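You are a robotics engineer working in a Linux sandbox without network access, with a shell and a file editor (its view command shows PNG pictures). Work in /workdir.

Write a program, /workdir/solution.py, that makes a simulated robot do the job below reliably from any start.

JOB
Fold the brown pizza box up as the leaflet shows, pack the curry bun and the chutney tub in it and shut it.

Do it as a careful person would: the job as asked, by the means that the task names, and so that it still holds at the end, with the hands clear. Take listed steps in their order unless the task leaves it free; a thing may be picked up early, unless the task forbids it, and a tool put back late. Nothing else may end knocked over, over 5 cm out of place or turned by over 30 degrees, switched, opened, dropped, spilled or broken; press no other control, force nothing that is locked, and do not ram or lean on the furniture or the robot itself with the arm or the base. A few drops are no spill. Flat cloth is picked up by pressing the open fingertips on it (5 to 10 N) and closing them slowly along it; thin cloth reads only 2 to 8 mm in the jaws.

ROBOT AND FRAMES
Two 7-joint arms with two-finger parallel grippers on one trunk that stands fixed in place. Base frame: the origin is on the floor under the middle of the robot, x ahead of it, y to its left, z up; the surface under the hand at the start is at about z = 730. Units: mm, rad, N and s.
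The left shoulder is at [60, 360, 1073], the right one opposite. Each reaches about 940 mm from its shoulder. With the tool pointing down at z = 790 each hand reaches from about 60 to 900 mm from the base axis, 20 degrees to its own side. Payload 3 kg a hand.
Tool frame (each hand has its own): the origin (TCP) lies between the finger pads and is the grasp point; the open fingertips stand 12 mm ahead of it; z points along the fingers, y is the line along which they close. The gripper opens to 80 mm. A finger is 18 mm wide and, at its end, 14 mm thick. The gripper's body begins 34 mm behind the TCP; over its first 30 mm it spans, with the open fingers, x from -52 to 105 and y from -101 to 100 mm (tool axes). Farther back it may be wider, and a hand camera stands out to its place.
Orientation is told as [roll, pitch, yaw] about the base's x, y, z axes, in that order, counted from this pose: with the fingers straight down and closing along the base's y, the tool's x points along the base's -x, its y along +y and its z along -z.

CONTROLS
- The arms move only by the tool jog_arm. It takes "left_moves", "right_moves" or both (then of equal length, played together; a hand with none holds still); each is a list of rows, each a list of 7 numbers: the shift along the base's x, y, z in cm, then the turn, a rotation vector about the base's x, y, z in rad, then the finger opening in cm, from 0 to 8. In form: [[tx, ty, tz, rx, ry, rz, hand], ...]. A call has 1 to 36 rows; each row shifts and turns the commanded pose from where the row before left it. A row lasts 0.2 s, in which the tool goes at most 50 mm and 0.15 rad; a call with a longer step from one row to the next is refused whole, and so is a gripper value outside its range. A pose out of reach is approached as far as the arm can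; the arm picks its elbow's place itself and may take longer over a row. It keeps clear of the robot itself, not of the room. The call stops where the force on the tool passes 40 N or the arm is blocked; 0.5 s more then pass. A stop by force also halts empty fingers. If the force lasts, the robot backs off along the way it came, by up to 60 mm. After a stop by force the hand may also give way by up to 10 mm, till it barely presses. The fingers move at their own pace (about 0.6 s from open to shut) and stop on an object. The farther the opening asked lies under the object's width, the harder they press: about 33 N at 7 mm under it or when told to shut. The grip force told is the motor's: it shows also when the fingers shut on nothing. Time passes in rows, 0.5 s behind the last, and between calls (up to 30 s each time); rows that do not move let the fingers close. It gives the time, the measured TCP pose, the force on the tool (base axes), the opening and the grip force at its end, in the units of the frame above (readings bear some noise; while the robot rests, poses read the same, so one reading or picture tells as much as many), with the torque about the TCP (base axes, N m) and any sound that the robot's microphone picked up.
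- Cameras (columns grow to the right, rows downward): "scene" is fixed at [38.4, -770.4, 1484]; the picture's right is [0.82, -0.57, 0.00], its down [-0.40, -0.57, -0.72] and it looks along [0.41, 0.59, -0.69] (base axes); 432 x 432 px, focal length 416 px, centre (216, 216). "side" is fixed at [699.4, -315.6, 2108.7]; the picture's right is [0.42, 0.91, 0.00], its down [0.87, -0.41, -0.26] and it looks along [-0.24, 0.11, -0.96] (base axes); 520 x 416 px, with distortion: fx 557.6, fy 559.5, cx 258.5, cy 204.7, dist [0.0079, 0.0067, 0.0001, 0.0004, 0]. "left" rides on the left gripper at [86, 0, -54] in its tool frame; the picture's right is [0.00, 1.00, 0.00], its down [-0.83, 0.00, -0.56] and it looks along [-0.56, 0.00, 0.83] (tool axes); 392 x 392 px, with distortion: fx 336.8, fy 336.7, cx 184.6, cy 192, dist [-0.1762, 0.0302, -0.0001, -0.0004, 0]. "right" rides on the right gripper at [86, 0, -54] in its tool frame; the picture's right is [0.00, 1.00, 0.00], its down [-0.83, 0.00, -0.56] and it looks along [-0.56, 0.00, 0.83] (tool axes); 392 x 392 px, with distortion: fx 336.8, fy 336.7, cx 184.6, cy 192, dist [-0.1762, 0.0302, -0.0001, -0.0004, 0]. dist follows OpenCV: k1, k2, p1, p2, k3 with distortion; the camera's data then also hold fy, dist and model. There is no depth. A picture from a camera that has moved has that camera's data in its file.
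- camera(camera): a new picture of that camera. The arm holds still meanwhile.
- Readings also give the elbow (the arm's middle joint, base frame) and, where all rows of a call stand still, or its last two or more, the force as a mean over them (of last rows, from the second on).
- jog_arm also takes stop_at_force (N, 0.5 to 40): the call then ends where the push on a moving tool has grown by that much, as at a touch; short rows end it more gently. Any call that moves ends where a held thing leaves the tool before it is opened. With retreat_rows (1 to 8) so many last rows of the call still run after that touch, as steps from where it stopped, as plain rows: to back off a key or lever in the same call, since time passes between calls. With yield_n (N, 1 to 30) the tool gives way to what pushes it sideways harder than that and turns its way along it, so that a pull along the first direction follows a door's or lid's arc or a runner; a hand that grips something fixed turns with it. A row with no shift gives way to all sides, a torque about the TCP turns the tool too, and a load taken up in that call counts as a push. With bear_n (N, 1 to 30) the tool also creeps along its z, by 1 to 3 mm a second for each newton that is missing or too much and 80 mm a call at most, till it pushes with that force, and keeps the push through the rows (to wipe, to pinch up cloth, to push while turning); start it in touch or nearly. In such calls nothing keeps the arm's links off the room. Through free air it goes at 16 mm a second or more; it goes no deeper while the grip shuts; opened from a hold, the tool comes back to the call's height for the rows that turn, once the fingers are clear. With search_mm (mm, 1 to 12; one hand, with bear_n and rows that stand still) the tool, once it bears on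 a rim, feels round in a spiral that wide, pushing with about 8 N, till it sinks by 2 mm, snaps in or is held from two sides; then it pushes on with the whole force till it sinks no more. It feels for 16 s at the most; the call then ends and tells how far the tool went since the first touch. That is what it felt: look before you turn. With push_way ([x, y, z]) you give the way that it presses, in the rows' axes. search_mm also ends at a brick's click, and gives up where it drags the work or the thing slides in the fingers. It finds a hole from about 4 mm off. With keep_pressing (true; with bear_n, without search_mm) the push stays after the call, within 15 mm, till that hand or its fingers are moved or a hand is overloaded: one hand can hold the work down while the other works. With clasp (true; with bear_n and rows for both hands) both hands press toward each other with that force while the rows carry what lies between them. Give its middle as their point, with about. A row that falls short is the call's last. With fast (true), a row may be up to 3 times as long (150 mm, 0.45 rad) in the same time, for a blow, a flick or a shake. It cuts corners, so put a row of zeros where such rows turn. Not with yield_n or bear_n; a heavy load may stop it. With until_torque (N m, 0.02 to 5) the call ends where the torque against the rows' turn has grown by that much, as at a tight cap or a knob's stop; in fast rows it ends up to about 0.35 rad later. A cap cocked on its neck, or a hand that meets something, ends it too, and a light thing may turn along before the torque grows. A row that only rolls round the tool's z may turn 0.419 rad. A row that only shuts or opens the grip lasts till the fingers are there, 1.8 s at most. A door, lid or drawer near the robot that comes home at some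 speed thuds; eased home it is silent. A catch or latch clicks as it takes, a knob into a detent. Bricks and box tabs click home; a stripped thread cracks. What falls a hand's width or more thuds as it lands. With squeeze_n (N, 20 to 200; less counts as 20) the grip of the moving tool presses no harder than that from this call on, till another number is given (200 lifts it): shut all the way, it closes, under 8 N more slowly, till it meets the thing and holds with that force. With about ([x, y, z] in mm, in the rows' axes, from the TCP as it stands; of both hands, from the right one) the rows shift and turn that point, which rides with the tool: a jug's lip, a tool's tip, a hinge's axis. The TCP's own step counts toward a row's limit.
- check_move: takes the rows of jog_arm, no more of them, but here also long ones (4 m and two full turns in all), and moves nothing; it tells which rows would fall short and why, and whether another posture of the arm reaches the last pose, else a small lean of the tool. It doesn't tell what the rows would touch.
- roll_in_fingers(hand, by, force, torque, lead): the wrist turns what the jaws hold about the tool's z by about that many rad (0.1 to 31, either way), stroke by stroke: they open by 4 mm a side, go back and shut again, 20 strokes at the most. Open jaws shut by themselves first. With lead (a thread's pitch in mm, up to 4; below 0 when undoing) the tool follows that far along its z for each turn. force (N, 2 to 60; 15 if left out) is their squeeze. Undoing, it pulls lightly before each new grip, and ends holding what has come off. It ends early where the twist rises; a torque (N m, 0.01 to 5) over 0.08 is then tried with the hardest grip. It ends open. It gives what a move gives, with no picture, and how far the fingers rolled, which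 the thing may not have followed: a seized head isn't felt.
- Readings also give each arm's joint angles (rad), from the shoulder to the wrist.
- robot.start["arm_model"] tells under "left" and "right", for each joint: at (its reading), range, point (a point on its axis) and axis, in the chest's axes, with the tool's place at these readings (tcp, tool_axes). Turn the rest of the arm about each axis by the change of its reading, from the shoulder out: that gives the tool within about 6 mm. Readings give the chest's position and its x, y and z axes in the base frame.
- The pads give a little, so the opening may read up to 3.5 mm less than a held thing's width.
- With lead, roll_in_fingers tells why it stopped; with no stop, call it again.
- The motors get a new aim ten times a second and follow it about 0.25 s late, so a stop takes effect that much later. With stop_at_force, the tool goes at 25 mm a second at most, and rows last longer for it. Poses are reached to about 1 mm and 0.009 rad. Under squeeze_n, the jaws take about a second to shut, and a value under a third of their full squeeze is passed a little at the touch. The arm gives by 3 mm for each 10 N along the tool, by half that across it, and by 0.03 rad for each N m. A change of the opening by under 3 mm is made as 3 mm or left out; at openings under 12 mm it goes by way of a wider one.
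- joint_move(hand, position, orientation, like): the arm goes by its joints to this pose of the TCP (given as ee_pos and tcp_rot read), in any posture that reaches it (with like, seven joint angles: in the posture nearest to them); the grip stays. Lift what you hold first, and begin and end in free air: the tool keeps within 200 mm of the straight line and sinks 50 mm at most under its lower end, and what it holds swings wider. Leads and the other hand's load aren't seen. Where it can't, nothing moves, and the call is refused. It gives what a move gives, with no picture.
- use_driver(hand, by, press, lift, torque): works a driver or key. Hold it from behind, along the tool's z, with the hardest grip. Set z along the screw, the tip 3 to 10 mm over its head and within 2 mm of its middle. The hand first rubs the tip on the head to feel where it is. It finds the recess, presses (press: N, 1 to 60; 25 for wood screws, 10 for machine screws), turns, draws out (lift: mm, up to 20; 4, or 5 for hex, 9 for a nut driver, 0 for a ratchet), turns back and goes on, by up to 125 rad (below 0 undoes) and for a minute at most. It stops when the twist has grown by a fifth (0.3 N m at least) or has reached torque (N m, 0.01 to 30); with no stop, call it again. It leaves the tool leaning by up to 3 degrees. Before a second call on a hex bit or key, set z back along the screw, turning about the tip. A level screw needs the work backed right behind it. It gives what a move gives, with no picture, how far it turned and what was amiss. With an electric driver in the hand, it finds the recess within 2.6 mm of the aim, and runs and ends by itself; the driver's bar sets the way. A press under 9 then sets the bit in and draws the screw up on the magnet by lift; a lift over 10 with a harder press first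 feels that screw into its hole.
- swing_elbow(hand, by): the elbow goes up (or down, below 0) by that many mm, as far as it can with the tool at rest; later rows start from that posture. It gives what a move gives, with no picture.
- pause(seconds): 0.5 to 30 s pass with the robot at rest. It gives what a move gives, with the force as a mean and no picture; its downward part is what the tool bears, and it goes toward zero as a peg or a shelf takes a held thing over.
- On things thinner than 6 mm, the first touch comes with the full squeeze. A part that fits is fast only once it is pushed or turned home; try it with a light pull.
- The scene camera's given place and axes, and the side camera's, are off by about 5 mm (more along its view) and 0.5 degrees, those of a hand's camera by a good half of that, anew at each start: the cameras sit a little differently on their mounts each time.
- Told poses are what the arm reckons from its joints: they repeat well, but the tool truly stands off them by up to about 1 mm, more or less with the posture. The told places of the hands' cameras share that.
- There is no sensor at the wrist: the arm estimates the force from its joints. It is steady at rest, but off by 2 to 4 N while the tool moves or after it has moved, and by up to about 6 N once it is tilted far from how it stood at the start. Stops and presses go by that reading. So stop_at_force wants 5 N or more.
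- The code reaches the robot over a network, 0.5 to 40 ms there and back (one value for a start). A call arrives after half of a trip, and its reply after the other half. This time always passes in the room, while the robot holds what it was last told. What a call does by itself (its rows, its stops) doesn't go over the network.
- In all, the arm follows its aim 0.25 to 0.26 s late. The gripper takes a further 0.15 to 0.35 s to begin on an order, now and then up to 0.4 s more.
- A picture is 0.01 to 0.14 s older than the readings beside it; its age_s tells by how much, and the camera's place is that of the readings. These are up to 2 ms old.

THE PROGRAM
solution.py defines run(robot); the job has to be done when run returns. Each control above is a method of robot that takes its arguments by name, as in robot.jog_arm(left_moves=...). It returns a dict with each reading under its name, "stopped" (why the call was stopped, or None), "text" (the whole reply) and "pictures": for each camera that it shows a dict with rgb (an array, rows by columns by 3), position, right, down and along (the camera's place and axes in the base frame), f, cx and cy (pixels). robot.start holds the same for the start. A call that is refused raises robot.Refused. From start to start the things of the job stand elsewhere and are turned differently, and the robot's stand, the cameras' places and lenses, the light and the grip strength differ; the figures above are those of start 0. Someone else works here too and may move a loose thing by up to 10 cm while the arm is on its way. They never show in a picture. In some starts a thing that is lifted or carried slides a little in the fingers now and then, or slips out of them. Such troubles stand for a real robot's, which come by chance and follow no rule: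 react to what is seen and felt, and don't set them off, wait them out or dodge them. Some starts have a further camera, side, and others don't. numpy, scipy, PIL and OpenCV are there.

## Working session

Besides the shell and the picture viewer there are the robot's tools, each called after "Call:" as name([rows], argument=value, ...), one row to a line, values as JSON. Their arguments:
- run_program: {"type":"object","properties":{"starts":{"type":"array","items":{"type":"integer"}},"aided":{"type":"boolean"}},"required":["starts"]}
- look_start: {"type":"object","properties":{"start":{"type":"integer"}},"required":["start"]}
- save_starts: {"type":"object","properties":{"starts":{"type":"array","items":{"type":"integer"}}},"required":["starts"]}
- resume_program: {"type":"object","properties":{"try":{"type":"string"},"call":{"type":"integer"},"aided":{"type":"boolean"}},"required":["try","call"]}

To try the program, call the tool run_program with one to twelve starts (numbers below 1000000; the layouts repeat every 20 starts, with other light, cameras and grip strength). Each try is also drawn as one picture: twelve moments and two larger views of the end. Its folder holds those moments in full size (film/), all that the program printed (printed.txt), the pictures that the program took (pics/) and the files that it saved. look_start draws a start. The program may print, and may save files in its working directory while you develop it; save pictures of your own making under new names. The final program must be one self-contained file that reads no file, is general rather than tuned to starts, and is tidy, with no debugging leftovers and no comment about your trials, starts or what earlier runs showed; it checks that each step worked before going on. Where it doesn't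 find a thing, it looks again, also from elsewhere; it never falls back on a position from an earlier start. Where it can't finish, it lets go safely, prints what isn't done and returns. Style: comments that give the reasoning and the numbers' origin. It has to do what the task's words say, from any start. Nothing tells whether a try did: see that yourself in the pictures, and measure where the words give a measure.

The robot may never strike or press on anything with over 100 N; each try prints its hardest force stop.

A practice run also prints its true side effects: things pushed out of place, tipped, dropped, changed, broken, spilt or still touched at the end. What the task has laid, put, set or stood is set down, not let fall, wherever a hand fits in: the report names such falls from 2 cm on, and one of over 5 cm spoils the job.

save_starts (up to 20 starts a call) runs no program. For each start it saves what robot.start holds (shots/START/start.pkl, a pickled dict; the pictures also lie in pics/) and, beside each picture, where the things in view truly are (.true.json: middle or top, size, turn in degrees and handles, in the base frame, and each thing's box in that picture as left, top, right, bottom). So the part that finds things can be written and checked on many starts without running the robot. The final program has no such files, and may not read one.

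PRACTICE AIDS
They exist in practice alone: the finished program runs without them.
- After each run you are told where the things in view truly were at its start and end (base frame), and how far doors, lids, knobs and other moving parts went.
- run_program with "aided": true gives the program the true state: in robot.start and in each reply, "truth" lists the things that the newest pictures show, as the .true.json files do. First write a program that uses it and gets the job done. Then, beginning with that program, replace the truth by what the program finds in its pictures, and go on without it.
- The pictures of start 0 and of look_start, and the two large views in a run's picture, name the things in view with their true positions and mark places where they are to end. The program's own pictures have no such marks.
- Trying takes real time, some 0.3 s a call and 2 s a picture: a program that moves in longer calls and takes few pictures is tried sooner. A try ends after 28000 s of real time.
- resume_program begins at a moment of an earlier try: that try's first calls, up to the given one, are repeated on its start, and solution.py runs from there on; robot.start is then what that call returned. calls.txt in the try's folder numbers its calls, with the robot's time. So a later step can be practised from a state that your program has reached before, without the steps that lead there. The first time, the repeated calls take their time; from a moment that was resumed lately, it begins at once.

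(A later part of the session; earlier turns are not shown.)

```bash
cd /workdir; sed -n 1,330p src/e_job.py
```

```text
class Edge:
    """The free edge of a panel, and the hand that works on it. Across the box that is done with the pad of the open
    hand's outer finger, along it with the side of the shut fingers."""

    def __init__(self, panel, hand, crease, outward, depth, lean=0.0):
        self.panel, self.hand, self.depth, self.lean = panel, hand, depth, lean
        self.crease, self.outward = vec(*crease, 0), vec(*outward, 0)
        self.grip = OPEN if outward[0] else 0

    def finger(self, out, up, lean=0.0):
        """The hand with that finger's lower corner so far out from the crease and up from the table."""
        corner = self.crease + out * self.outward + vec(0, 0, up)
        if self.grip:
            tool = turn_y(2.5 * self.outward[0]) @ leaning(self.hand, self.lean)    # the other finger clears the card
            return corner - OPEN / 2 * unit(tool[:, 1] * (tool[:, 1] @ self.outward)) + (0, 0, 0.5 + sag(self.lean)), tool
        return corner + FINGER_WIDE / 2 * self.outward - (0, 0, sag(lean)), leaning(self.hand, lean)

    def against(self, angle, into, under):
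        """The finger against the panel at that angle, under mm below its edge and pressed into it. The shut hand
        leans more and more, which keeps its body away from the other one."""
        c, s = cos_sin(angle)
        if angle > 90:
            out, up = (self.depth - under) * c, (self.depth - under) * s
        else:
            out, up = (self.depth - into) * c, (self.depth - 0.3 * into) * s - under
        return self.finger(out + CARD / 2 * s, up + CARD / 2 * (1 - c), max(angle - 50, 0) / 4)


def sag(lean):
    """How far the lower corner of a leaning finger lies under the middle of its tip."""
    return FINGER_WIDE / 2 * cos_sin(lean)[1]


def on_lid(back_wall, lid, along, u=0.0, inside=0.0):
    """A place on the lid's outer face, along mm from its crease, with back wall and lid at these angles."""
    turn, shift = Box({'back wall': back_wall, 'lid': lid}).frames()['lid']
    return turn @ vec(u, LID_V - along, inside) + shift - vec(0, 0, TABLE_Z)


def check(condition, trouble):
    if not condition:
        raise Failed(trouble)


# --------------------------------------------------------------------------------------- the job

class Job:
    TRIES = 4
    HOME = {LEFT: (470, 60, 200), RIGHT: (480, -400, 200)}      # free air with room for a joint move
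    REST_V = {LEFT: 170, RIGHT: -300}       # a hand waits over its own end of the blank
    BEST_SPOT = vec(450, -100)      # both arms are at ease over the blank here
    VIEW_HEIGHT = 170               # from here a camera takes in the blank's whole width

    def __init__(self, robot):
        self.robot = robot
        self.hands = Hands(robot)
        self.cameras = {LEFT: Camera(), RIGHT: Camera()}
        self.box = Box()
        self.spot = None        # where the box is to be folded
        self.last_seen = {}     # of bun and tub
        self.held = None        # by which hand, and how, the box is pressed down

    def steps(self):
        return [('find the blank', self.survey),
                ('fold the near side up', lambda: self.fold_side(NEAR)),
                ('move the blank to free room', self.move_box),
                ('fold the far side up', lambda: self.fold_side(FAR)),
                ('fold the back ears in', lambda: self.fold_ears(BACK, 150)),
                ('fold the front ears in', lambda: self.fold_ears(FRONT, 105)),
                ('fold the front wall up', self.fold_front_wall),
                ('lock the inner wall', self.lock_inner_wall),
                ('set the back ears', lambda: self.fold_ears(BACK, 165, dwell=8)),
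                ('fold the near wing', lambda: self.fold_wing(NEAR)),
                ('fold the far wing', lambda: self.fold_wing(FAR)),
                ('fold the flap', self.fold_flap),
                ('raise back wall and lid', self.raise_lid),
                ('pack the curry bun', lambda: self.pack(BUN)),
                ('pack the chutney tub', lambda: self.pack(TUB)),
                ('shut the box', self.shut)]

    def work(self):
        steps = self.steps()
        for done, (name, step) in enumerate(steps):
            if not self.attempt(name, step):
                print('Not done:', '; '.join(name for name, _ in steps[done:]))
                return
        print('The box is folded, packed and shut.')

    def attempt(self, name, step):
        for tried in range(self.TRIES):
            try:
                if tried:
                    self.find_again()
                step()
                return True
            except (Failed, self.robot.Refused) as trouble:
                print(f'Could not {name}: {trouble}')
                self.let_go()
        return False

    def let_go(self):
        """Opens jaws that hold something, lifts both hands off the work and takes them apart."""
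        hands, self.held = self.hands, None

        def open_up(hand):
            if hands.force(hand)[2] > 6:        # fingers that open under a press jar the arm
                hands.shift(hand, 0, 0, hands.force(hand)[2] / 2.5, step=3)
            if 1.5 < hands.opening(hand) < OPEN - 3:
                hands.jaws(hand, OPEN)

        def lift(height, apart):
            tips = {LEFT: hands.tip(LEFT) + (0, apart, 0), RIGHT: hands.tip(RIGHT) - (0, apart, 0)}
            hands.fly_together({hand: hands.reachable(hand, (u, v, max(w, height))) for hand, (u, v, w) in tips.items()},
                               grip=None, step=20)

        for move in (lambda: open_up(LEFT), lambda: open_up(RIGHT), lambda: lift(60, 0), lambda: lift(120, 40)):
            for _ in range(2):
                try:
                    move()
                    break
                except (Failed, self.robot.Refused) as trouble:
                    print(f'A hand could not draw back: {trouble}')

    # ---- looking

    def picture(self, hand):
        data = self.robot.camera(camera=hand)['pictures'][hand]
        return Picture(self.cameras[hand], data, [
            (*self.hands.pose(each), hand_blocks(self.hands.opening(each), each == hand)) for each in (LEFT, RIGHT)])

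    def believe(self, box):
        self.box = box
        self.hands.set_frame(*box.place)

    def fit(self, box, pictures, changed=None):
        """changed gives panels with the range of angles they may stand at; other folded ones may have crept.
        The place is fitted first, or a small shift of the box is taken for a large turn of a panel."""
        changed = changed or {}
        choices = [[{name: angle} for angle in range(low, high + 1, 4)] for name, (low, high) in changed.items()]
        loose = {'x': 6, 'y': 6, 'yaw': 2}
        box, _ = fit_box(sweep(box, pictures, choices), pictures, loose, reaches=(16, 8))
        loose.update({name: 10 if name in changed else 3 for name in PANELS if name in changed or box[name]})
        box, share = fit_box(sweep(box, pictures, choices), pictures, loose, reaches=(8, 4, 3))
        check(share > 0.35, 'the box is not seen where it was')
        self.believe(box)

    def look(self, hands, changed=None):
        self.fit(self.box, [self.picture(hand) for hand in hands], changed)

    def view(self, hand, v, height=VIEW_HEIGHT, u=0):
        return self.hands.reachable(hand, (u, v, height), spare=30), ACROSS[hand]

    def look_from(self, hand, v, changed=None, u=0, height=VIEW_HEIGHT):
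        """Looks with one hand from there and with the other, unless it holds the box, from where it waits."""
        views = {hand: self.view(hand, v, height, u)}
        if not self.held:
            other_v = max(self.REST_V[LEFT], v + 190) if hand == RIGHT else min(self.REST_V[RIGHT], v - 190)
            views[OTHER[hand]] = self.view(OTHER[hand], other_v)
        self.hands.fly_together(views)
        self.look(views, changed)

    def go_home(self):
        hands = self.hands
        hands.set_frame(0, 0, 0)
        hands.fly_together({hand: hands.reachable(hand, (*hands.tip(hand)[:2], 200)) for hand in self.HOME})
        hands.fly_together(self.HOME)
        for hand, place in self.HOME.items():
            hands.take_posture(hand, place, ACROSS[hand])
        hands.set_frame(*self.box.place)

    def survey(self):
        """Finds the blank, the things and free room from high up, and learns the cameras' true places from
        the blank's outline seen from several sides."""
        hands, pictures = self.hands, []
        hands.set_frame(0, 0, 0)
        tool = turn_y(24) @ DOWN        # the cameras then look nearly straight down
        for left_y, right_y in ((300, -90), (60, -370)):
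            hands.fly_together({LEFT: ((430, left_y, 320), tool), RIGHT: ((430, right_y, 320), tool)})
            pictures += [self.picture(LEFT), self.picture(RIGHT)]
        box, share = fit_box(TopView(pictures).find_box(Box()), pictures, {'x': 20, 'y': 20, 'yaw': 5})
        check(share > 0.2, 'no blank is in view')
        for thing in (BUN, TUB):
            self.last_seen[thing] = next((place for place in map(thing.find, pictures) if place is not None), None)

        self.believe(box)
        self.go_home()
        views = []
        for left_v, right_v, height in ((120, -150, self.VIEW_HEIGHT), (150, -240, 100)):
            hands.fly_together({LEFT: self.view(LEFT, left_v, height), RIGHT: self.view(RIGHT, right_v, height)})
            views += [self.picture(LEFT), self.picture(RIGHT)]
        box, share = fit_box(box, pictures + views, {'x': 20, 'y': 20, 'yaw': 5}, list(self.cameras.values()))
        check(share > 0.45, 'the blank is not seen alike from all sides')
        self.believe(box)
        top = TopView(pictures)
        self.spot = self.free_spot(top.clutter(box), top.table_edge())

    def free_spot(self, clutter, table_edge):
        """The place for the box, squared up to the robot, that leaves the hands room all round it. It goes little
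        to the right, where the pictures end."""
        best = vec(self.BEST_SPOT[0], max(self.BEST_SPOT[1], self.box['y']))

        def cost(spot):
            low, high = spot + (-150, -375), spot + (170, 215)
            intrusion = np.minimum(clutter - low, high - clutter).min(axis=1)
            return 20 * intrusion.max(initial=0) + np.linalg.norm(spot - best)

        return min((vec(x, y) for x in np.arange(max(table_edge + 105, 380), 540, 5)
                    for y in self.box['y'] + np.arange(-80, 140, 5)), key=cost)

    def find_again(self):
        """After a mishap: looks from both ends for the box as it was last folded."""
        if self.spot is None:
            return
        self.go_home()
        self.hands.fly_together({LEFT: self.view(LEFT, 150, 240), RIGHT: self.view(RIGHT, -230, 240)})
        pictures, box = [self.picture(LEFT), self.picture(RIGHT)], self.box
        for reach in (120, 40, 15):
            choices = [[{name: box[name] + scale * by} for by in np.linspace(-reach, reach, 17)]
                       for name, scale in (('x', 1), ('y', 1), ('yaw', 0.3))]
            box = sweep(box, pictures, choices + [self.lid_choice()])
        self.fit(box, pictures)

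    def lid_choice(self):
        """How back wall and lid may stand: once the flap is folded, anyhow."""
        if not self.box['flap']:
            return [{}]
        return [{'back wall': wall, 'lid': lid} for wall in range(0, 91, 6) for lid in range(0, wall + 7, 6)]

    # ---- holding and moving the box

    def descend(self, hand, tip, tool, grip=OPEN):
        """Brings the hand down from over the walls to the place."""
        self.hands.fly(hand, *[self.hands.reachable(hand, (*tip[:2], w)) for w in (75, 48) if w > tip[2]], tip,
                       tool=tool, grip=grip, step=30)

    def rise(self, hand):
        """Takes the hand up over the walls."""
        u, v, w = self.hands.aimed_tip(hand)
        self.hands.fly(hand, *[self.hands.reachable(hand, (u, v, max(w, height))) for height in (48, 75)], step=25)

    def release(self):
        if self.held:
            hand, self.held = self.held[0], None
            self.hands.shift(hand, 0, 0, 14, step=7)
            self.rise(hand)

    def hold(self, hand, v, force=27, lean=0, stop_u=0):
        """Presses the card onto the table with the open fingers. Their friction stands up to about half that force;
        with one of them beside the card's edge at stop_u, they stand up to more."""
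        hands = self.hands
        if self.held != (hand, v, lean, stop_u):
            self.release()
            self.look_from(hand, v, height=90)
            side = np.sign(stop_u)
            u = stop_u - side * (OPEN / 2 - 2) if side else np.clip(self.view(hand, v, 90)[0][0], 0, 22)   # where cramped
            self.descend(hand, (u + 3 * side, v, 12 + sag(lean)), leaning(hand, lean))
            hands.go(hand, (u, v, 4.5 + sag(lean)), (u, v, 1 + sag(lean)), step=2.5)
            self.held = hand, v, lean, stop_u
        check(hands.press(hand, force) > force / 2, 'the holding hand meets nothing')

    def pinch_side(self, hand, sign, v, tool):
        """Takes a side between the jaws, which sets it upright."""
        hands = self.hands
        self.descend(hand, (sign * 92, v, 14), tool)
        hands.go(hand, (sign * 92, v, 9), (sign * BASE_U, v, 9), step=3)
        hands.jaws(hand, 0, rows=5, squeeze_n=35)
        check(1 < hands.opening(hand) < 8, 'the side is not between the jaws')

    def unpinch(self, hand):
        self.hands.jaws(hand, OPEN)
        self.rise(hand)

    def move_box(self):
        """Slides the box to the free spot by its near side."""
        hands, goal = self.hands, vec(*self.spot, 0)
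        for _ in range(self.TRIES):
            if (np.abs(self.box.place - goal) < (12, 15, 3)).all():
                return
            self.release()
            hands.fly(RIGHT, self.view(RIGHT, self.REST_V[RIGHT]))
            self.pinch_side(LEFT, NEAR, 0, ACROSS[LEFT])
            start = self.box.place
            self.believe(self.box.but(zip(Box.PLACE, goal)))
            hands.fly(RIGHT, self.view(RIGHT, self.REST_V[RIGHT]))
            hands.set_frame(0, 0, 0)
            hands.go(LEFT, *[(turn_z(yaw) @ vec(-BASE_U, 0, 9) + (x, y, 0), turn_z(yaw) @ ACROSS[LEFT])
                             for x, y, yaw in np.linspace(start, goal, 13)[1:]], step=15)
            hands.set_frame(*goal)
            self.unpinch(LEFT)
            self.look_from(LEFT, 110)
        raise Failed('the box does not follow the hand')

    # ---- folding

    def drag_up(self, edge):
        """The fingertip stands on the table beside a flat panel, is pressed against its cut edge and takes it up by
        friction. That takes about 14 N on the edge."""
        hands, hand, depth = self.hands, edge.hand, edge.depth
        self.descend(hand, *edge.finger(depth + 7, 8), edge.grip)
        hands.go(hand, *[edge.finger(depth + 6, up) for up in (2.5, *np.arange(1.6, -2.1, -0.9))], step=3)
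        level = np.clip(hands.tip(hand)[2] - edge.finger(0, 0)[0][2], -1, 1)        # of the table, as the arm reckons
        bite = ((depth + 6, 0.8), (depth - 3.5, 0.8), (depth - 3.5, -2.5), (depth - 9, -2.5))
        hands.go(hand, *[edge.finger(out, up + level) for out, up in bite], step=2.5)
        into = 9 + np.clip((21 - hands.force(hand) @ edge.outward) / 2.5, -3, 4)        # the arms give 1 mm for 2.5 N
        hands.go(hand, edge.finger(depth - into, level - 2.5), step=2.5)
        hands.go(hand, *[edge.against(angle, into + angle / 20, 2.5 - level) for angle in range(6, 49, 7)], step=8)
        hands.go(hand, edge.finger(depth + 6, 35), step=20)
        self.rise(hand)

    def pry(self, edge, steady, view_v):
        """Gets a flat panel to stay off the table. A crease keeps about 0.56 of what it is bent past 10 degrees."""
        for _ in range(6):
            steady()
            if self.box[edge.panel] > 6:
                return
            self.drag_up(edge)
            self.look_from(edge.hand, view_v, {edge.panel: (0, 28)})
        raise Failed('its edge does not come off the table')

    def bend(self, edge, top, under, dwell=0, press=()):
        """Slides the finger under a pried panel and carries it over to the angle top. The longer the crease is
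        kept there, the less it springs back."""
        hands, hand, depth, rest = self.hands, edge.hand, edge.depth, self.box[edge.panel]
        out = depth * cos_sin(rest)[0]
        self.descend(hand, *edge.finger(out + 8, 8), edge.grip)
        way = [edge.against(angle, 5, under) for angle in (*range(20, top, 10), top) if angle > rest]
        hands.go(hand, edge.finger(out + 5, 2), edge.finger(out - 3, 2), *way, *press, step=6)
        if dwell:
```

```bash
cd /workdir; sed -n 330,645p src/e_job.py
```

```text
        if dwell:
            hands.wait(dwell)
        hands.go(hand, *[edge.against(angle, 5, under) for angle in range(top - 10, 60, -15)],
                 edge.finger(0.8 * depth + 5, 0.75 * depth), edge.finger(0.8 * depth + 5, depth + 30), step=20)

    def fold_side(self, sign):
        edge = Edge(('side', sign), LEFT, (sign * BASE_U, 62), (sign, 0), SIDE_DEEP)
        self.pry(edge, lambda: self.hold(RIGHT, -42, lean=18), 130)
        self.bend(edge, 128, 10, dwell=20)
        self.look_from(LEFT, 130, {edge.panel: (0, 90)}, u=80 * sign)       # from the middle, 50 degrees look like none
        check(self.box[edge.panel] > 50, 'it does not stay up')

    def fold_ears(self, end, top, dwell=0):
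        """The outer finger of the half open hand sweeps each ear round its crease, 36 mm out from it."""
        hands, hand, grip = self.hands, LEFT if end == FRONT else RIGHT, 50
        if end == FRONT:
            self.hold(RIGHT, -64, force=24)
        else:
            self.hold(LEFT, 64 if self.box['front wall'] else 112, force=18)
        height = 25
        hands.fly(hand, hands.reachable(hand, (0, end * 170, 75)), (0, end * 170, height), tool=ACROSS[hand], grip=grip)
        for sign in (FAR, NEAR):
            slope = 1 / math.tan(math.radians(self.box['side', sign] + 5))
            roll = turn_y(-7 * sign)    # takes the wrist away from the leaflet, or from the right shoulder

            def against(angle, gap=0.0):
                c, s = cos_sin(angle)
                clear = FINGER_THICK / 2 * abs(c) + FINGER_WIDE / 2 * abs(s) + CARD / 2 + gap
                u, v = BASE_U + 30 * slope - 36 * s + clear * c, SIDE_V + 36 * c + clear * s
                tip = vec(sign * u, end * v, height + 22 * slope * s) - roll[:, 0] * sign * (grip + FINGER_THICK) / 2
                return tip, roll @ leaning(hand, min(angle / 8, 14))

            def beyond(stop):
                (u, _, w), _ = stop
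                return (u, end * 170, w), roll @ ACROSS[hand]

            first = max(self.box['ear', sign, end] - 25, 0)
            hands.go(hand, beyond(against(first, 14)), against(first, 14), step=30)
            hands.go(hand, *map(against, np.linspace(first, top, 11)), step=15)
            if dwell:
                hands.wait(dwell)
            hands.go(hand, *map(against, range(top - 15, 44, -15)), against(45, 10), beyond(against(45, 10)), step=20)
        hands.go(hand, hands.reachable(hand, (0, end * 170, 75)))
        ears = [('ear', sign, end) for sign in (FAR, NEAR)]
        self.believe(self.box.but(dict.fromkeys(ears, 0.63 * (top - 30) + 1.5 * dwell)))
        self.look_from(hand, 130 * end, dict.fromkeys(ears, (0, 110)))
        check(min(self.box[ear] for ear in ears) > 35, 'an ear still stands out')

    def fold_front_wall(self):
        """Front wall, wall top and inner wall go up as one."""
        edge = Edge('front wall', LEFT, (0, BASE_V), (0, 1), FRONT_EDGE_V - BASE_V)
        self.pry(edge, lambda: self.hold(RIGHT, -64), 170)
        self.bend(edge, 110, 15)
        self.look_from(LEFT, 170, {'front wall': (0, 90)})
        check(self.box['front wall'] > 30, 'it does not stay up')

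    def lock_inner_wall(self):
        """The rear finger pushes the inner wall over the ears and down, the jaws press it against the front
        wall till its tabs are in their slots. Meanwhile the right hand sets one side after the other
        upright, so that its ear gets between the two walls."""
        hands = self.hands
        self.release()
        self.pinch_side(RIGHT, FAR, -65, leaning(RIGHT, 15))
        hands.shift(RIGHT, 0, 0, -7, step=2)
        hands.fly(LEFT, (0, 215, 110), (0, 215, 45), tool=DOWN, grip=30)
        roof = ((169, 50), (149, 62), (129, 72), (114, 76), (103, 71), (95, 64), (90, 57), (87, 52))
        hands.go(LEFT, *[(0, v, w) for v, w in roof], step=6)
        hands.shift(RIGHT, 0, 0, 7, step=3)
        self.unpinch(RIGHT)
        self.pinch_side(RIGHT, NEAR, -65, leaning(RIGHT, 15))
        hands.go(LEFT, (0, 83, 45), (0, 81, 38), (0, 80, 30), (0, 80, 10), step=3)
        self.unpinch(RIGHT)
        hands.go(LEFT, (0, 80, 5.5), step=2)
        self.seat_tabs()
        self.believe(self.box.but({'front wall': 90, 'wall top': 82, 'inner wall': 98, ('side', FAR): 88,
                                   ('side', NEAR): 88, ('ear', FAR, FRONT): 90, ('ear', NEAR, FRONT): 90}))
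        walls = dict.fromkeys(('front wall', ('side', FAR), ('side', NEAR)), (45, 95))
        self.look_from(RIGHT, -130, walls)
        check(min(self.box[name] for name in walls) > 80, 'the walls spring open')

    def seat_tabs(self):
        """With the jaws round the two walls: squeezes them together, which brings the tabs over their slots,
        and draws the inner one down till they catch. A push on the wall's top then clicks them home."""
        hands, clicks = self.hands, self.hands.clicks
        for _ in range(self.TRIES + 1):
            hands.go(LEFT, *[(0, 85, 5.5)] * 8, grip=0, squeeze_n=200, step=2)
            check(hands.opening(LEFT) < 13, 'the two walls do not come together')      # three layers are 9 mm
            hands.jaws(LEFT, 0, squeeze_n=20)       # so that the layers can slide on each other
            hands.press(LEFT, 21)
            hands.go(LEFT, (0, 85, 5), step=3)
            hands.jaws(LEFT, 20, rows=5)
            if not self.holds():        # a wall that springs back pushes the jaws open
                break
        else:
            raise Failed('the tabs do not catch')
        hands.shift(LEFT, 0, 0, 60, step=20)
        for u in (0, -45, 45):
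            hands.fly(LEFT, (u, 88, 56), grip=0)
            hands.go(LEFT, (u, 88, WALL_TOP - 1), step=2)
            firm = hands.press(LEFT, 22) > 15 and abs(hands.tip(LEFT)[2] - WALL_TOP) < 3
            hands.go(LEFT, (u, 88, 65), step=10)
            check(firm, 'the wall has sprung open')
            if hands.clicks >= clicks + 2:
                return

    def fold_wing(self, sign):
        """A wing has to stand square by itself to pass inside the side: it is pressed nearly flat for a while. The
        left hand has the near wing and the right one the far wing; each props its own while the other works."""
        places = {NEAR: (LEFT, -177, 0), FAR: (RIGHT, -276, 18)}        # hand, v and lean
        hand, v, lean = places[sign]
        edge, view_v = Edge(('wing', sign), hand, (sign * WING_U, v), (sign, 0), WING_DEEP, lean), -110 if sign == NEAR else -370
        holder, held_v, held_lean = places[-sign]
        c, s = cos_sin(self.box['wing', -sign])
        stop_u = -sign * (WING_U + max(WING_DEEP * c, 0) + CARD / 2 * s)
        self.pry(edge, lambda: self.hold(holder, held_v, lean=held_lean, stop_u=stop_u), view_v)
        self.bend(edge, 160, 9, dwell=20, press=[edge.finger(-25, up) for up in (9, 7, 5)])
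        self.look_from(hand, view_v, {edge.panel: (0, 110)}, u=75 * sign)
        check(self.box[edge.panel] > 82, 'it springs back too far')

    def fold_flap(self):
        """The flap has to stay about 15 degrees short of square: its spring is what holds the lid shut."""
        edge = Edge('flap', RIGHT, (0, FLAP_V), (0, -1), FLAP_DEEP)
        self.pry(edge, lambda: self.hold(LEFT, -185), -380)
        self.bend(edge, 145, 8)
        self.release()
        self.hands.fly_together({LEFT: self.view(LEFT, 100), RIGHT: (self.view(RIGHT, -260, u=-40)[0], DOWN)})     # along the crease
        self.look([LEFT, RIGHT], {'flap': (0, 110)})
        check(self.box['flap'] > 55, 'it springs back too far')

    def raise_lid(self):
        """The lid is lifted by its far wing till it stays off the table, then pushed upright from behind."""
        hands = self.hands
        self.hold(LEFT, 55, force=16)
        if self.box['back wall'] < 12:
            def by_wing(angle):
                return on_lid(angle, 0, 127, WING_U, 13.5), leaning(RIGHT, 15 - 0.8 * angle)

            tip, tool = by_wing(0)
            hands.fly(RIGHT, tip + (0, -13, 50), tool=tool, grip=30)
            hands.go(RIGHT, tip, step=15)
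            hands.jaws(RIGHT, 0, rows=5, squeeze_n=20)
            check(1 < hands.opening(RIGHT) < 8, 'the wing is not between the jaws')
            hands.go(RIGHT, *map(by_wing, (*range(5, 71, 6), *range(64, 21, -7))), step=25)
            hands.jaws(RIGHT, 30)
            hands.shift(RIGHT, *hands.aimed_tool(RIGHT)[:, 2] * -50)
            self.look_from(RIGHT, -300, {'back wall': (0, 45)})
            check(self.box['back wall'] > 12, 'the lid falls back onto the table')

        tool = leaning(RIGHT, 30)

        def behind(angle):
            return on_lid(min(angle, 90), max(angle - 90, 0), 160) - turn_x(30) @ vec(0, FINGER_WIDE / 2, 0)

        first = self.box['back wall'] - 4
        hands.fly(RIGHT, behind(first) + (0, -50, 90), behind(first) + (0, -45, 0), tool=tool, grip=0)
        hands.go(RIGHT, *map(behind, np.linspace(first, 103, 13)), step=20)
        hands.wait(30)
        hands.go(RIGHT, *map(behind, np.linspace(95, 35, 8)), behind(35) + (0, -40, 0), behind(35) + (0, -40, 60), step=25)
        self.release()
        self.look_from(RIGHT, -320, {'back wall': (0, 80)}, height=200)
        check(self.box['back wall'] > 30, 'the back wall does not stay up')

    # ---- packing

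    def search(self, thing):
        """Looks where the thing was last seen, then round there, then all over the left hand's part of the table."""
        hands, last = self.hands, self.last_seen[thing]
        views = [(x, y, 260) for y in (120, 320, -100) for x in (400, 600)]
        if last is not None:
            views = [(*last[:2], 150), (*last[:2], 260)] + views
        hands.set_frame(0, 0, 0)
        for x, y, height in views:
            # Its camera stands 86 mm aside and looks 34 degrees inward: this brings the place between the fingers.
            hands.fly(LEFT, hands.reachable(LEFT, (x, y - 20 + 0.25 * height, height)), tool=ACROSS[LEFT], grip=OPEN)
            place = thing.find(self.picture(LEFT))
            if place is not None:
                return place
        raise Failed('it is nowhere to be seen')

    def hover(self, thing, place):
        """Comes close over the thing, jaws across it, till a last look finds it still there. Gives its frame."""
        hands = self.hands
        for _ in range(4):
            yaw = (place[3] + 135) % 180 - 135 if thing is BUN else 0      # least turn to how it goes into the box
            hands.set_frame(*place[:2], yaw)
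            hands.fly(LEFT, (20, 0, 85), tool=DOWN, grip=72)
            seen = thing.find(self.picture(LEFT))
            if seen is not None and np.linalg.norm(seen[:2] - place[:2]) < 15:
                frame = *seen[:2], yaw + ((seen[3] - yaw + 90) % 180 - 90 if thing is BUN else 0)
                hands.set_frame(*frame)
                self.last_seen[thing] = seen
                return frame
            place = self.search(thing) if seen is None else seen
        raise Failed('it does not lie still')

    def in_tray(self, thing, place):
        """Whether the thing stands on the base, clear of where wings and flap come down."""
        u, v, _ = turn_z(-self.box['yaw']) @ (place[:3] - vec(self.box['x'], self.box['y'], 0))
        extent = np.linalg.norm(turn_z(place[3] - self.box['yaw']) * thing.half_axes, axis=1)
        return abs(u) + extent[0] < 76 and -84 < v - extent[1] and v + extent[1] < 72 and place[2] < 12

    def take(self, thing):
        """Takes the thing that lies under the hand, and gives the height of its foot."""
        hands = self.hands
        hands.fly(LEFT, (0, 0, 50), tool=DOWN)
        foot = hands.touch_down(LEFT)       # on the board, the table or the card
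        check(foot < BOARD + 6, 'a finger meets it from above')
        hands.go(LEFT, (0, 0, foot + 4.5), step=3)
        hands.jaws(LEFT, 56, squeeze_n=20)
        for width in (thing.grip, thing.grip - 3.2):
            hands.jaws(LEFT, width)
            for _ in range(4):      # jaws that take a soft thing for a rigid one press on for a moment, then come back
                hands.wait(1)
                if hands.opening(LEFT) > width - 1:
                    break
            if self.holds(least=0.9):
                return foot
        raise Failed('the jaws close on nothing')

    def holds(self, least=0.6):
        """Empty jaws read under 0.3 N. The reading is noisy, so a low one is taken again."""
        for _ in range(3):
            if self.hands.grip_force(LEFT) > least:
                return True
            self.hands.wait(0.5)
        return False

    def carry(self, tip, **options):
        """So light a grip may be told as lost when it is not."""
        for _ in range(self.TRIES):
            try:
                self.hands.fly(LEFT, tip, **options)
                break
            except Failed as trouble:
                if LOST not in str(trouble) or not self.holds():
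                    raise
        else:
            raise Failed('the hand does not get there with it')
        check(self.holds(), 'it has slipped out of the jaws')

    def bring(self, frame, spot, tool, over_foot):
        """Lifts what the hand holds well over the walls and sets its foot down on the spot."""
        height = WALL_TOP + 20 + over_foot
        self.carry((*self.hands.tip(LEFT)[:2], height), step=10)
        self.hands.set_frame(*frame)
        self.carry((*spot[:2], height), tool=tool, step=20)
        self.carry(vec(*spot) + (0, 0, over_foot + 5), step=10)
        self.carry(vec(*spot) + (0, 0, over_foot), step=2)

    def pack(self, thing):
        """The bun goes lengthwise into the near half, the tub beside it: both stay clear of wings and flap."""
        hands = self.hands
        u, tool = (-24, ACROSS[LEFT]) if thing is BUN else (40, DOWN)
        place = self.search(thing)
        if self.in_tray(thing, place):
            return
        source = self.hover(thing, place)
        foot = self.take(thing)
        over_foot = hands.tip(LEFT)[2] - foot
        try:
            self.bring(self.box.place, (u, -5, CARD), tool, over_foot)
        except Failed:
            if self.holds():
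                self.bring(source, (0, 0, foot), DOWN, over_foot)
            raise
        hands.jaws(LEFT, 62, rows=4)
        hands.go(LEFT, (u, -5, 90), step=20)
        hands.fly(LEFT, self.view(LEFT, 30, 150), grip=OPEN)
        picture = self.picture(LEFT)
        self.fit(self.box, [picture, self.picture(RIGHT)])
        place = self.last_seen[thing] = thing.find(picture)
        check(place is not None and self.in_tray(thing, place), 'it does not lie inside the tray')

    # ---- shutting

    def shut(self):
        """The front finger of the open right hand brings the lid over. The left fingertips first keep the tray
        from sliding, then bend the flap in behind the front wall."""
        hands = self.hands
        back_wall, first = self.box['back wall'], self.box['back wall'] + self.box['lid'] - 7

        def pushing(angle):
            """angle counts back wall and lid together. The finger backs toward the crease to make room."""
            wall = min(back_wall + angle - first - 7, 90)
            along, lean = np.interp(angle, (110, 145, 160), (160, 87, 76)), np.interp(angle, (130, 160), (30, 20))
            corner = OPEN / 2 + FINGER_THICK * (180 - angle > lean)
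            return on_lid(wall, angle - wall, along) - turn_x(lean) @ vec(0, corner, 0), turn_x(lean) @ DOWN

        hands.fly(LEFT, ((0, 170, 130), DOWN), ((0, 170, 130), ACROSS[RIGHT]), ((0, 125, 70), turn_x(-60) @ ACROSS[RIGHT]),
                  grip=0)
        hands.go(LEFT, (0, 96, 45), step=8)
        tip, tool = pushing(first)
        hands.fly(RIGHT, tip + (0, -50, 70), tip + (0, -25, 0), tool=tool, grip=OPEN)
        hands.go(RIGHT, *map(pushing, np.linspace(first, 150, 20)), step=15)
        hands.go(RIGHT, *map(pushing, (160, 166)), step=3, stop_at_force=12)        # a wing that lands on a side stops it
        hands.go(LEFT, (0, 112, 45), (0, 112, 56.5), (0, 95, 56.5), step=8)
        hands.go(LEFT, (0, 83, 56.5), step=2)
        hands.go(RIGHT, pushing(172), step=1)
        hands.go(LEFT, (0, 125, 58), step=5)
        hands.go(RIGHT, pushing(180), step=1, stop_at_force=20)
        hands.shift(RIGHT, 0, -4, 15, step=5)
        hands.fly(RIGHT, (0, -110, 130), step=20)
        hands.fly(LEFT, ((0, 170, 130), ACROSS[RIGHT]), ((0, 170, 150), DOWN))
        self.believe(self.box.but({'back wall': 89, 'lid': 91, 'flap': 88}))
        hands.fly_together({LEFT: self.view(LEFT, 200, 110), RIGHT: self.view(RIGHT, -200, 110)})
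        pictures = [self.picture(LEFT), self.picture(RIGHT)]
        self.fit(sweep(self.box, pictures, [self.lid_choice()]), pictures, {'lid': (0, 96)})
        check(self.box['lid'] > 86, 'the lid does not stay down')


def run(robot):
    Job(robot).work()
```

```bash
cd /workdir; cat dev/wrap.py dev/devjob.py; cat tmp/study3.py; cat dev/ed.py; ls dev; ls runs | tail -30
```

```text
# ---- development harness (never part of the final program)
import pickle as _pickle, base64 as _b64, traceback as _tb, time as _time
np.set_printoptions(precision=1, suppress=True, linewidth=200)
_LOG = open('log.txt', 'w', buffering=1)
def log(*a): print(*a, file=_LOG)
_SHORT = {'left side':'Ls','right side':'Rs','left front ear':'Lfe','right front ear':'Rfe','left back ear':'Lbe','right back ear':'Rbe','front wall':'fw','wall top':'wt','inner wall':'iw','back wall':'bw','lid':'lid','left lid wing':'Lw','right lid wing':'Rw','lid flap':'fl'}
class Spy:
    """Passes calls on, and logs each with the truth if there is any."""
    def __init__(s, robot, n=0):
        s._r = robot; s.start = robot.start; s.Refused = robot.Refused; s.n = n; s.seen = {}; s.hands = None; s.shots = []; s.truth = {}; s.t0 = _time.time()
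    def __getattr__(s, name):
        def call(**kw):
            import sys
            s.n += 1
            f = sys._getframe(1); who = []
            while f:
                n = f.f_code.co_name
                if not n.startswith(('_', '<')) and n not in ('go', 'fly', 'shift', 'jaws', 'fly_together', 'run', 'call'): who.append(n)
                f = f.f_back
            try: r = getattr(s._r, name)(**kw)
            except Exception as e:
                log(f'[{s.n}] {name} REFUSED {e}'); raise
            s.note(name, kw, r, who[0] if who else '')
            return r
        return call
    def note(s, name, kw, r, who):
        out = f'[{s.n}] {who}'
        H = s.hands
        if name == 'camera':
            s.shots.append({'n': s.n, 'cam': kw['camera'], 'pic': r['pictures'][kw['camera']], 'truth': r.get('truth'), 'reading': {k: v for k, v in H.reading.items() if k not in ('pictures', 'truth', 'text', 'arm_model')}})
            out += ' cam ' + kw['camera']
        elif H is not None and 'left_ee_pos' in r:
            old = H.reading; H.reading = r
            for h in (LEFT, RIGHT):
                if h + '_moves' in kw or kw.get('hand') == h or np.linalg.norm(H.force(h)) > 9:
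                    out += ' %s(%.1f %.1f %.1f) F(%.0f %.0f %.0f)' % (h[0].upper(), *H.tip(h), *H.force(h))
                    if r[h + '_grip_force'] > 0.8 and r[h + '_opening'] > 1: out += ' g%.1f/%.1fN' % (r[h + '_opening'], r[h + '_grip_force'])
            H.reading = old
        if r.get('truth'): s.truth.update({t['name']: t for t in r['truth']})
        for k, v in _SHORT.items():
            t = s.truth.get('brown pizza box ' + k)
            if t and abs(t['now'] - s.seen.get(v, 0)) > 2.2: s.seen[v] = t['now']; out += f" {v}={t['now']:.0f}"
        for k, v in (('brown pizza box', 'box'), ('curry bun', 'bun'), ('chutney tub', 'tub'), ('serving board', 'board'), ('pizza box leaflet', 'leaf')):
            t = s.truth.get(k)
            if t:
                now = np.array(t['centre'] + [(t['yaw'] + (360 if v == 'box' else 180)) % 360 - 180, t['tilt']])
                if v not in s.seen or np.abs(now - s.seen[v]).max() > 1.5: s.seen[v] = now; out += ' %s<%.0f %.0f %.0f %.0f/%.0f>' % (v, *now)
        if r.get('stopped'): out += ' STOP ' + r['stopped'][:110]
        for k in r:
            if 'out of reach' in k: out += ' SHORT ' + r[k][:110]
        for l in r.get('text', '').split('\n'):
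            if l and not l.startswith(('left', 'right', 'chest', 'time', 'stop')) and name != 'camera': out += ' | ' + l[:80]
        log(out)
    def dump(s):
        for d in s.shots: d['pic'] = dict(d['pic']); d['pic']['rgb'] = cv2.imencode('.png', np.asarray(d['pic']['rgb']))[1].tobytes()
        _pickle.dump(s.shots, open('shots.pkl', 'wb'))
        log('real time %.0f s' % (_time.time() - s.t0))


_TN = {'left side':('side',1),'right side':('side',-1),'left front ear':('ear',1,1),'right front ear':('ear',-1,1),'left back ear':('ear',1,-1),'right back ear':('ear',-1,-1),'front wall':'front wall','wall top':'wall top','inner wall':'inner wall','back wall':'back wall','lid':'lid','left lid wing':('wing',1),'right lid wing':('wing',-1),'lid flap':'flap'}
_SN = {v: _SHORT[k] for k, v in _TN.items()}
_fit_box = fit_box
def fit_box(*a, **k):
    r = _fit_box(*a, **k); DevJob.share = r[1]; return r
class DevJob(Job):
    def true_box(s):
        T = s.robot.truth; b = T.get('brown pizza box')
        if b: return Box({'x': b['centre'][0], 'y': b['centre'][1], 'yaw': (b['yaw'] + 360) % 360 - 180., **{v: float(T['brown pizza box ' + k]['now']) for k, v in _TN.items() if 'brown pizza box ' + k in T}})
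    def fit(s, box, pictures, changed=None):
        changed = changed or {}; t0 = _time.process_time(); err = None
        s.robot.fits.append({'n': s.robot.n, 'count': len(pictures), 'box': dict(box.values), 'changed': changed, 'cams': {h: (c.gains, c.offset.copy()) for h, c in s.cameras.items()}})
        try: Job.fit(s, box, pictures, changed)
        except Failed as e: err = e
        s.report(changed, t0)
        if TRUST and s.true_box():
            T = s.true_box(); s.believe(T.but({k: 0.0 for k in PANELS if abs(T[k]) < 2.5 and not box[k]}))
        elif err: raise err
    def report(s, changed=(), t0=None):
        T = s.true_box(); out = '    fit %.2f' % DevJob.share + (' %.1fs' % (_time.process_time() - t0) if t0 else '')
        if T:
            d = s.box.place - T.place; out += ' err(%.1f %.1f %.1f)' % (*(turn_z(-T['yaw'])[:2, :2] @ d[:2]), d[2])
            out += ''.join(' %s %.0f/%.0f' % (_SN[k], s.box[k], T[k]) for k in _SN if k in changed or abs(s.box[k] - T[k]) > 6)
        else: out += ' at(%.1f %.1f %.1f)' % tuple(s.box.place) + ''.join(' %s %.0f' % (_SN[k], s.box[k]) for k in changed)
        log(out)
    def survey(s):
        Job.survey(s); s.report(); log('    spot', s.spot, {t.name: p for t, p in s.last_seen.items()}, [c.offset * [1, 1, 1, 57, 57, 57] for c in s.cameras.values()])
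    def attempt(s, name, step):
        if s.skip:
            s.skip = name != STATE['name']; return True
        if s.stop: return False
        log('==', name, 't=%.0f' % s.hands.reading['time'], 'elbows', [np.array(s.hands.reading[h + '_elbow']).round() for h in (LEFT, RIGHT)])
        def logged():
            try: step()
            except Exception as e: log('!!', name, repr(e)[:300]); raise
        ok = Job.attempt(s, name, logged)
        st = {'name': name, 'n': s.robot.n, 'box': s.box.values, 'held': s.held, 'seen': {t.name: p for t, p in s.last_seen.items()}, 'cams': {h: c.__dict__ for h, c in s.cameras.items()},
              'hands': {k: v for k, v in s.hands.__dict__.items() if k not in ('robot', 'reading')}, 'reading': {k: v for k, v in s.hands.reading.items() if k not in ('pictures', 'truth', 'arm_model')}, 'spy': s.robot.seen,
              'extra': {k: v for k, v in s.__dict__.items() if k not in ('robot', 'hands', 'cameras', 'box', 'held', 'last_seen', 'skip', 'stop')}}
        _pickle.dump(st, open('state_%s.pkl' % name.replace(' ', '_'), 'wb'))
        s.stop = bool(UNTIL and UNTIL in name)
        return ok
def run(robot):
    global STATE
    if robot.start['time'] < 1: STATE = None
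    spy = Spy(robot); job = DevJob(spy); spy.hands = job.hands; job.skip = bool(STATE); job.stop = False; spy.fits = []
    if TRIES: job.TRIES = TRIES
    if STATE:
        spy.n = STATE['n']; spy.seen = STATE['spy']; job.box = Box(STATE['box']); job.held = STATE['held']; job.last_seen = {t: STATE['seen'][t.name] for t in (BUN, TUB)}
        job.hands.__dict__.update(STATE['hands']); job.hands.reading = STATE['reading']; job.__dict__.update(STATE['extra'])
        for h, c in STATE['cams'].items(): job.cameras[h].__dict__.update(c)
    try: job.work()
    except Exception: log(_tb.format_exc()); raise
    finally:
        spy.dump(); _pickle.dump(spy.fits, open('fits.pkl', 'wb'))

def _setup(self):
    self.robot.truth.update({t['name']: t for t in self.robot.start['truth']})
    self.believe(Box(zip(Box.PLACE, self.true_box().place))); self.go_home()
    self.hands.fly_together({LEFT: self.view(LEFT, 170), RIGHT: self.view(RIGHT, -300)}); self.picture(RIGHT)
    self.spot = vec(450, -100)
def _look(self, hands, changed=None):
    T = self.true_box(); self.believe(T.but({k: 0.0 for k in PANELS if abs(T[k]) < 2.5}))
DevJob.look = _look
def _soft(self, f):
    try: f()
    except Failed as e: log('!!', e); self.let_go(); self.go_home(); self.look(())
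Job.steps = lambda self: [('setup', lambda: _setup(self))] + [(n, lambda f=f: _soft(self, f)) for n, f in (
    ('near side', lambda: self.fold_side(NEAR)), ('move', self.move_box), ('far side', lambda: self.fold_side(FAR)),
    ('near wing', lambda: self.fold_wing(NEAR)), ('far wing', lambda: self.fold_wing(FAR)), ('flap', self.fold_flap))]
def edit(f, *pairs):
    f = '/workdir/' + f; s = open(f).read()
    for a, b in pairs:
        assert s.count(a) == 1, (s.count(a), a)
        s = s.replace(a, b)
    open(f, 'w').write(s)
def between(f, a, b, new):
    """replaces from the start of a up to the start of b"""
    f = '/workdir/' + f; s = open(f).read(); assert s.count(a) == 1, (s.count(a), a)
    i = s.index(a); j = s.index(b, i + 1); open(f, 'w').write(s[:i] + new + s[j:])
b0.py
b1.py
b2.py
devjob.py
e1.py
e2.py
e3.py
e4.py
ed.py
lib0.py
lib1.py
lib2.py
mk.py
off.py
p1.py
vis.py
wrap.py
x1.py
x2.py
x3.py
070_start13
071_start13
072_start13
073_start13
074_start13
075_start13
076_start13
077_start13
078_start10
078_start11
078_start18
078_start3
079_start13
080_start10
080_start13
080_start18
080_start3
081_start13
081_start3
082_start12
082_start4
082_start9
083_start12
083_start4
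083_start8
083_start9
084_start10
084_start13
084_start4
084_start9
```

View /workdir/start0/pics/000_side.png

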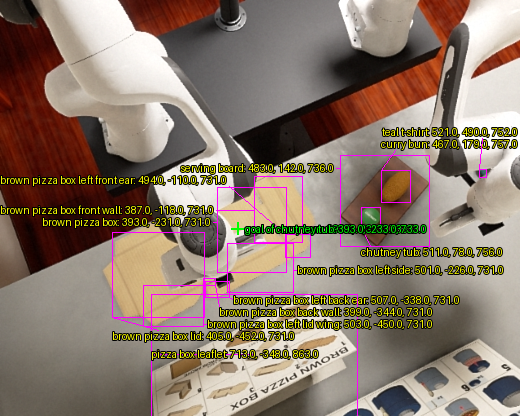

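```bash
cd /workdir; ./lg 084_start13 | sed -n '/== near wing/,/== flap/p' | sed -E 's/stopped in //; s/\(the readings.*//' | grep -vE "^\[[0-9]+\] (look_from|rise)" | cut -c1-170 | head -70
```

```text
== near wing t=121 elbows [array([ 339.,  350., 1243.]), array([ 287., -265., 1288.])]
[60] release R(3.2 -44.7 8.3) F(-0 -1 1) box<512 -41 731 -37/0>
[63] descend R(82.5 -276.2 15.1) F(-1 -1 3)
[64] hold R(78.1 -275.9 5.1) F(0 -1 10)
[65] press R(78.2 -275.9 4.4) F(2 -2 26)
[66] descend L(-83.8 -176.5 9.7) F(0 0 -1) R(78.2 -275.9 4.4) F(2 -2 27)
[67] drag_up L(-82.4 -177.1 1.5) F(-1 0 1) R(78.2 -275.9 4.4) F(2 -1 26)
[68] drag_up L(-73.3 -176.2 1.7) F(-18 7 8) R(79.6 -276.8 4.6) F(7 -4 25) box<516 -44 732 -37/0>
[69] drag_up L(-72.7 -176.1 1.8) F(-20 7 8) R(80.0 -277.0 4.6) F(6 -4 25)
[70] drag_up L(-57.4 -176.8 23.9) F(-0 -1 -3) R(80.6 -276.7 4.5) F(7 -4 24) box<523 -48 731 -39/0>
[71] drag_up L(-82.5 -176.3 38.2) F(-0 -1 -3) R(80.4 -276.7 4.5) F(7 -4 25)
[74] press R(77.8 -274.5 4.4) F(7 -4 28)
[75] descend L(-83.7 -176.8 9.8) F(-1 -1 -2) R(77.7 -274.4 4.4) F(7 -4 28)
[76] drag_up L(-83.1 -177.6 1.3) F(-1 -0 1) R(77.7 -274.4 4.4) F(7 -3 28)
[77] drag_up L(-74.7 -176.9 1.7) F(-25 8 13) R(78.2 -275.0 4.4) F(9 -5 26)
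[78] drag_up L(-74.7 -176.9 1.7) F(-18 7 11) R(78.2 -275.0 4.5) F(9 -5 27)
[79] drag_up L(-66.2 -175.5 22.7) F(-16 8 3) R(78.8 -275.0 4.3) F(11 -5 27) Rw=38 box<528 -52 732 -40/0>
[80] drag_up L(-83.1 -177.6 37.5) F(-1 -0 -2) R(78.2 -274.6 4.4) F(10 -4 27) Rw=14
[83] descend L(-84.1 -176.3 9.5) F(-0 0 -1) R(77.1 -274.0 4.4) F(9 -4 29)
[84] bend L(-15.0 -177.6 10.9) F(-1 -0 5) R(77.1 -274.0 4.4) F(9 -4 28) Rw=167
[85] wait R(76.6 -273.9 4.4) F(8 -4 28)
[86] bend L(-74.7 -176.6 67.8) F(-1 -1 -2) R(76.5 -273.8 4.4) F(8 -4 29) Rw=101
== far wing t=190 elbows [array([ 277.,  323., 1314.]), array([ 261., -359., 1330.])]
[88] release R(74.9 -273.7 11.1) F(-0 0 -0) box<526 -49 732 -40/0>
[91] descend L(-3.7 -177.5 88.4) F(-1 1 -0) SHORT row 1 (row 1: the arm would meet the other arm; short by 20.0 mm and 0.0 rad)
!! left hand out of reach, approached as far as the arm can: row 1 (row 1: the arm would meet the other arm; short by 20.0 mm and 0.0 rad)
[92] lift L(-3.6 -177.6 88.3) F(-1 0 -0) R(82.9 -282.2 170.3) F(-0 1 0)
[93] lift L(-4.5 -137.3 119.9) F(-1 -0 -1) R(82.4 -321.4 169.9) F(0 -0 1)
[94] go_home L(435.2 -151.5 200.3) F(0 -1 -1) R(382.0 -348.4 200.9) F(-1 -1 2)
[95] go_home L(468.8 60.1 199.1) F(-1 -0 -1) R(479.5 -400.3 198.9) F(-2 0 1)
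[96] take_posture L(470.5 60.6 200.3) F(-1 1 -2)
[97] take_posture R(480.2 -400.0 199.5) F(-0 0 1)
== flap t=202 elbows [array([ 196.,  369., 1370.]), array([  89., -371., 1398.])]
```

```bash
cd /workdir; grep -h "would meet" runs/084_start*/log.txt runs/083_start*/log.txt | cut -c1-230 | head -12; grep -n "def fold_wing" -A16 tmp/src_bak1/e_job.py; grep -n "POSTURE =" -A2 tmp/src_bak1/d_hands.py; for d in runs/06[0-9]_* runs/059*; do grep -l "fold the near wing" $d/log.txt; done 2>/dev/null
```

```text
[91] descend L(-3.7 -177.5 88.4) F(-1 1 -0) SHORT row 1 (row 1: the arm would meet the other arm; short by 20.0 mm and 0.0 rad)
!! left hand out of reach, approached as far as the arm can: row 1 (row 1: the arm would meet the other arm; short by 20.0 mm and 0.0 rad)
[12] descend L(-65.8 97.1 105.3) F(-0 0 -1) R(-0.2 -41.9 5.6) F(-5 1 28) SHORT row 5 (row 5: the arm would meet the other arm; short by 26.0 mm and 0.0 rad)
!! left hand out of reach, approached as far as the arm can: row 5 (row 5: the arm would meet the other arm; short by 26.0 mm and 0.0 rad)
[39] drag_up L(80.8 65.3 16.3) F(15 3 -3) R(-1.6 -41.9 5.5) F(-9 -2 30) Ls=19 SHORT row 5 (row 5: the arm would meet the other arm; short by 5.0 mm and 0.0 rad)
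!! left hand out of reach, approached as far as the arm can: row 5 (row 5: the arm would meet the other arm; short by 5.0 mm and 0.0 rad)
[12] descend L(-70.2 91.8 101.7) F(1 1 -0) R(0.1 -42.5 5.7) F(-5 2 28) SHORT row 5 (row 5: the arm would meet the other arm; short by 19.0 mm and 0.0 rad)
!! left hand out of reach, approached as far as the arm can: row 5 (row 5: the arm would meet the other arm; short by 19.0 mm and 0.0 rad)
[44] bend L(43.5 61.8 37.7) F(6 0 -1) R(0.1 -41.3 5.9) F(-7 3 29) Ls=95 SHORT row 21 (row 21: the arm would meet the other arm; short by 4.0 mm and 0.0 rad)
!! left hand out of reach, approached as far as the arm can: row 21 (row 21: the arm would meet the other arm; short by 4.0 mm and 0.0 rad)
[107] look_from L(-41.1 -143.0 123.7) F(-0 1 -1) R(76.7 -268.8 5.0) F(9 -1 28) SHORT row 3 (row 3: the arm would meet the other arm; short by 34.0 mm and 0.017 rad)
!! left hand out of reach, approached as far as the arm can: row 3 (row 3: the arm would meet the other arm; short by 34.0 mm and 0.017 rad)
401:    def fold_wing(self, sign):
402-        """A wing has to stand square by itself to pass inside the side: it is pressed down flat for a while."""
403-        if sign == NEAR:
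404-            hand, v, view_v = LEFT, -187, -120
405-            self.hold(RIGHT, -298, view_v)
406-        else:
407-            hand, v, view_v = RIGHT, -278, -330
408-            self.hold(LEFT, -165, view_v)
409-        edge = Edge.hooked(('wing', sign), hand, WING_U, v, WING_DEEP)
410-        self.pry(edge, 12, view_v)
411-        self.bend(edge, 160, 9, dwell=20, press=[edge.at(-25, up) for up in (9, 7, 5)])
412-        self.look_from(hand, view_v, {edge.panel: (0, 110)}, u=75 * sign)
413-        check(self.box[edge.panel] > 82, 'it springs back too far')
414-
415-    def fold_flap(self):
416-        """The flap has to stay about 15 degrees short of square: its spring is what holds the lid shut."""
417-        place = 'flap', RIGHT, (0, FLAP_V), (0, -1), FLAP_DEEP
9:    POSTURE = {LEFT: [-0.28, 0.68, 1.15, 2.13, -0.83, 0.89, -0.2],
10-               RIGHT: [1.68, -0.96, -1.52, 2.63, -1.2, 1.07, -0.47]}
11-    SHOULDER = {LEFT: vec(60, 360), RIGHT: vec(60, -360)}
runs/062_start1/log.txt
runs/062_start13/log.txt
runs/064_start13/log.txt
runs/065_start13/log.txt
runs/066_start13/log.txt
runs/067_start13/log.txt
runs/068_start13/log.txt
runs/069_start13/log.txt
```

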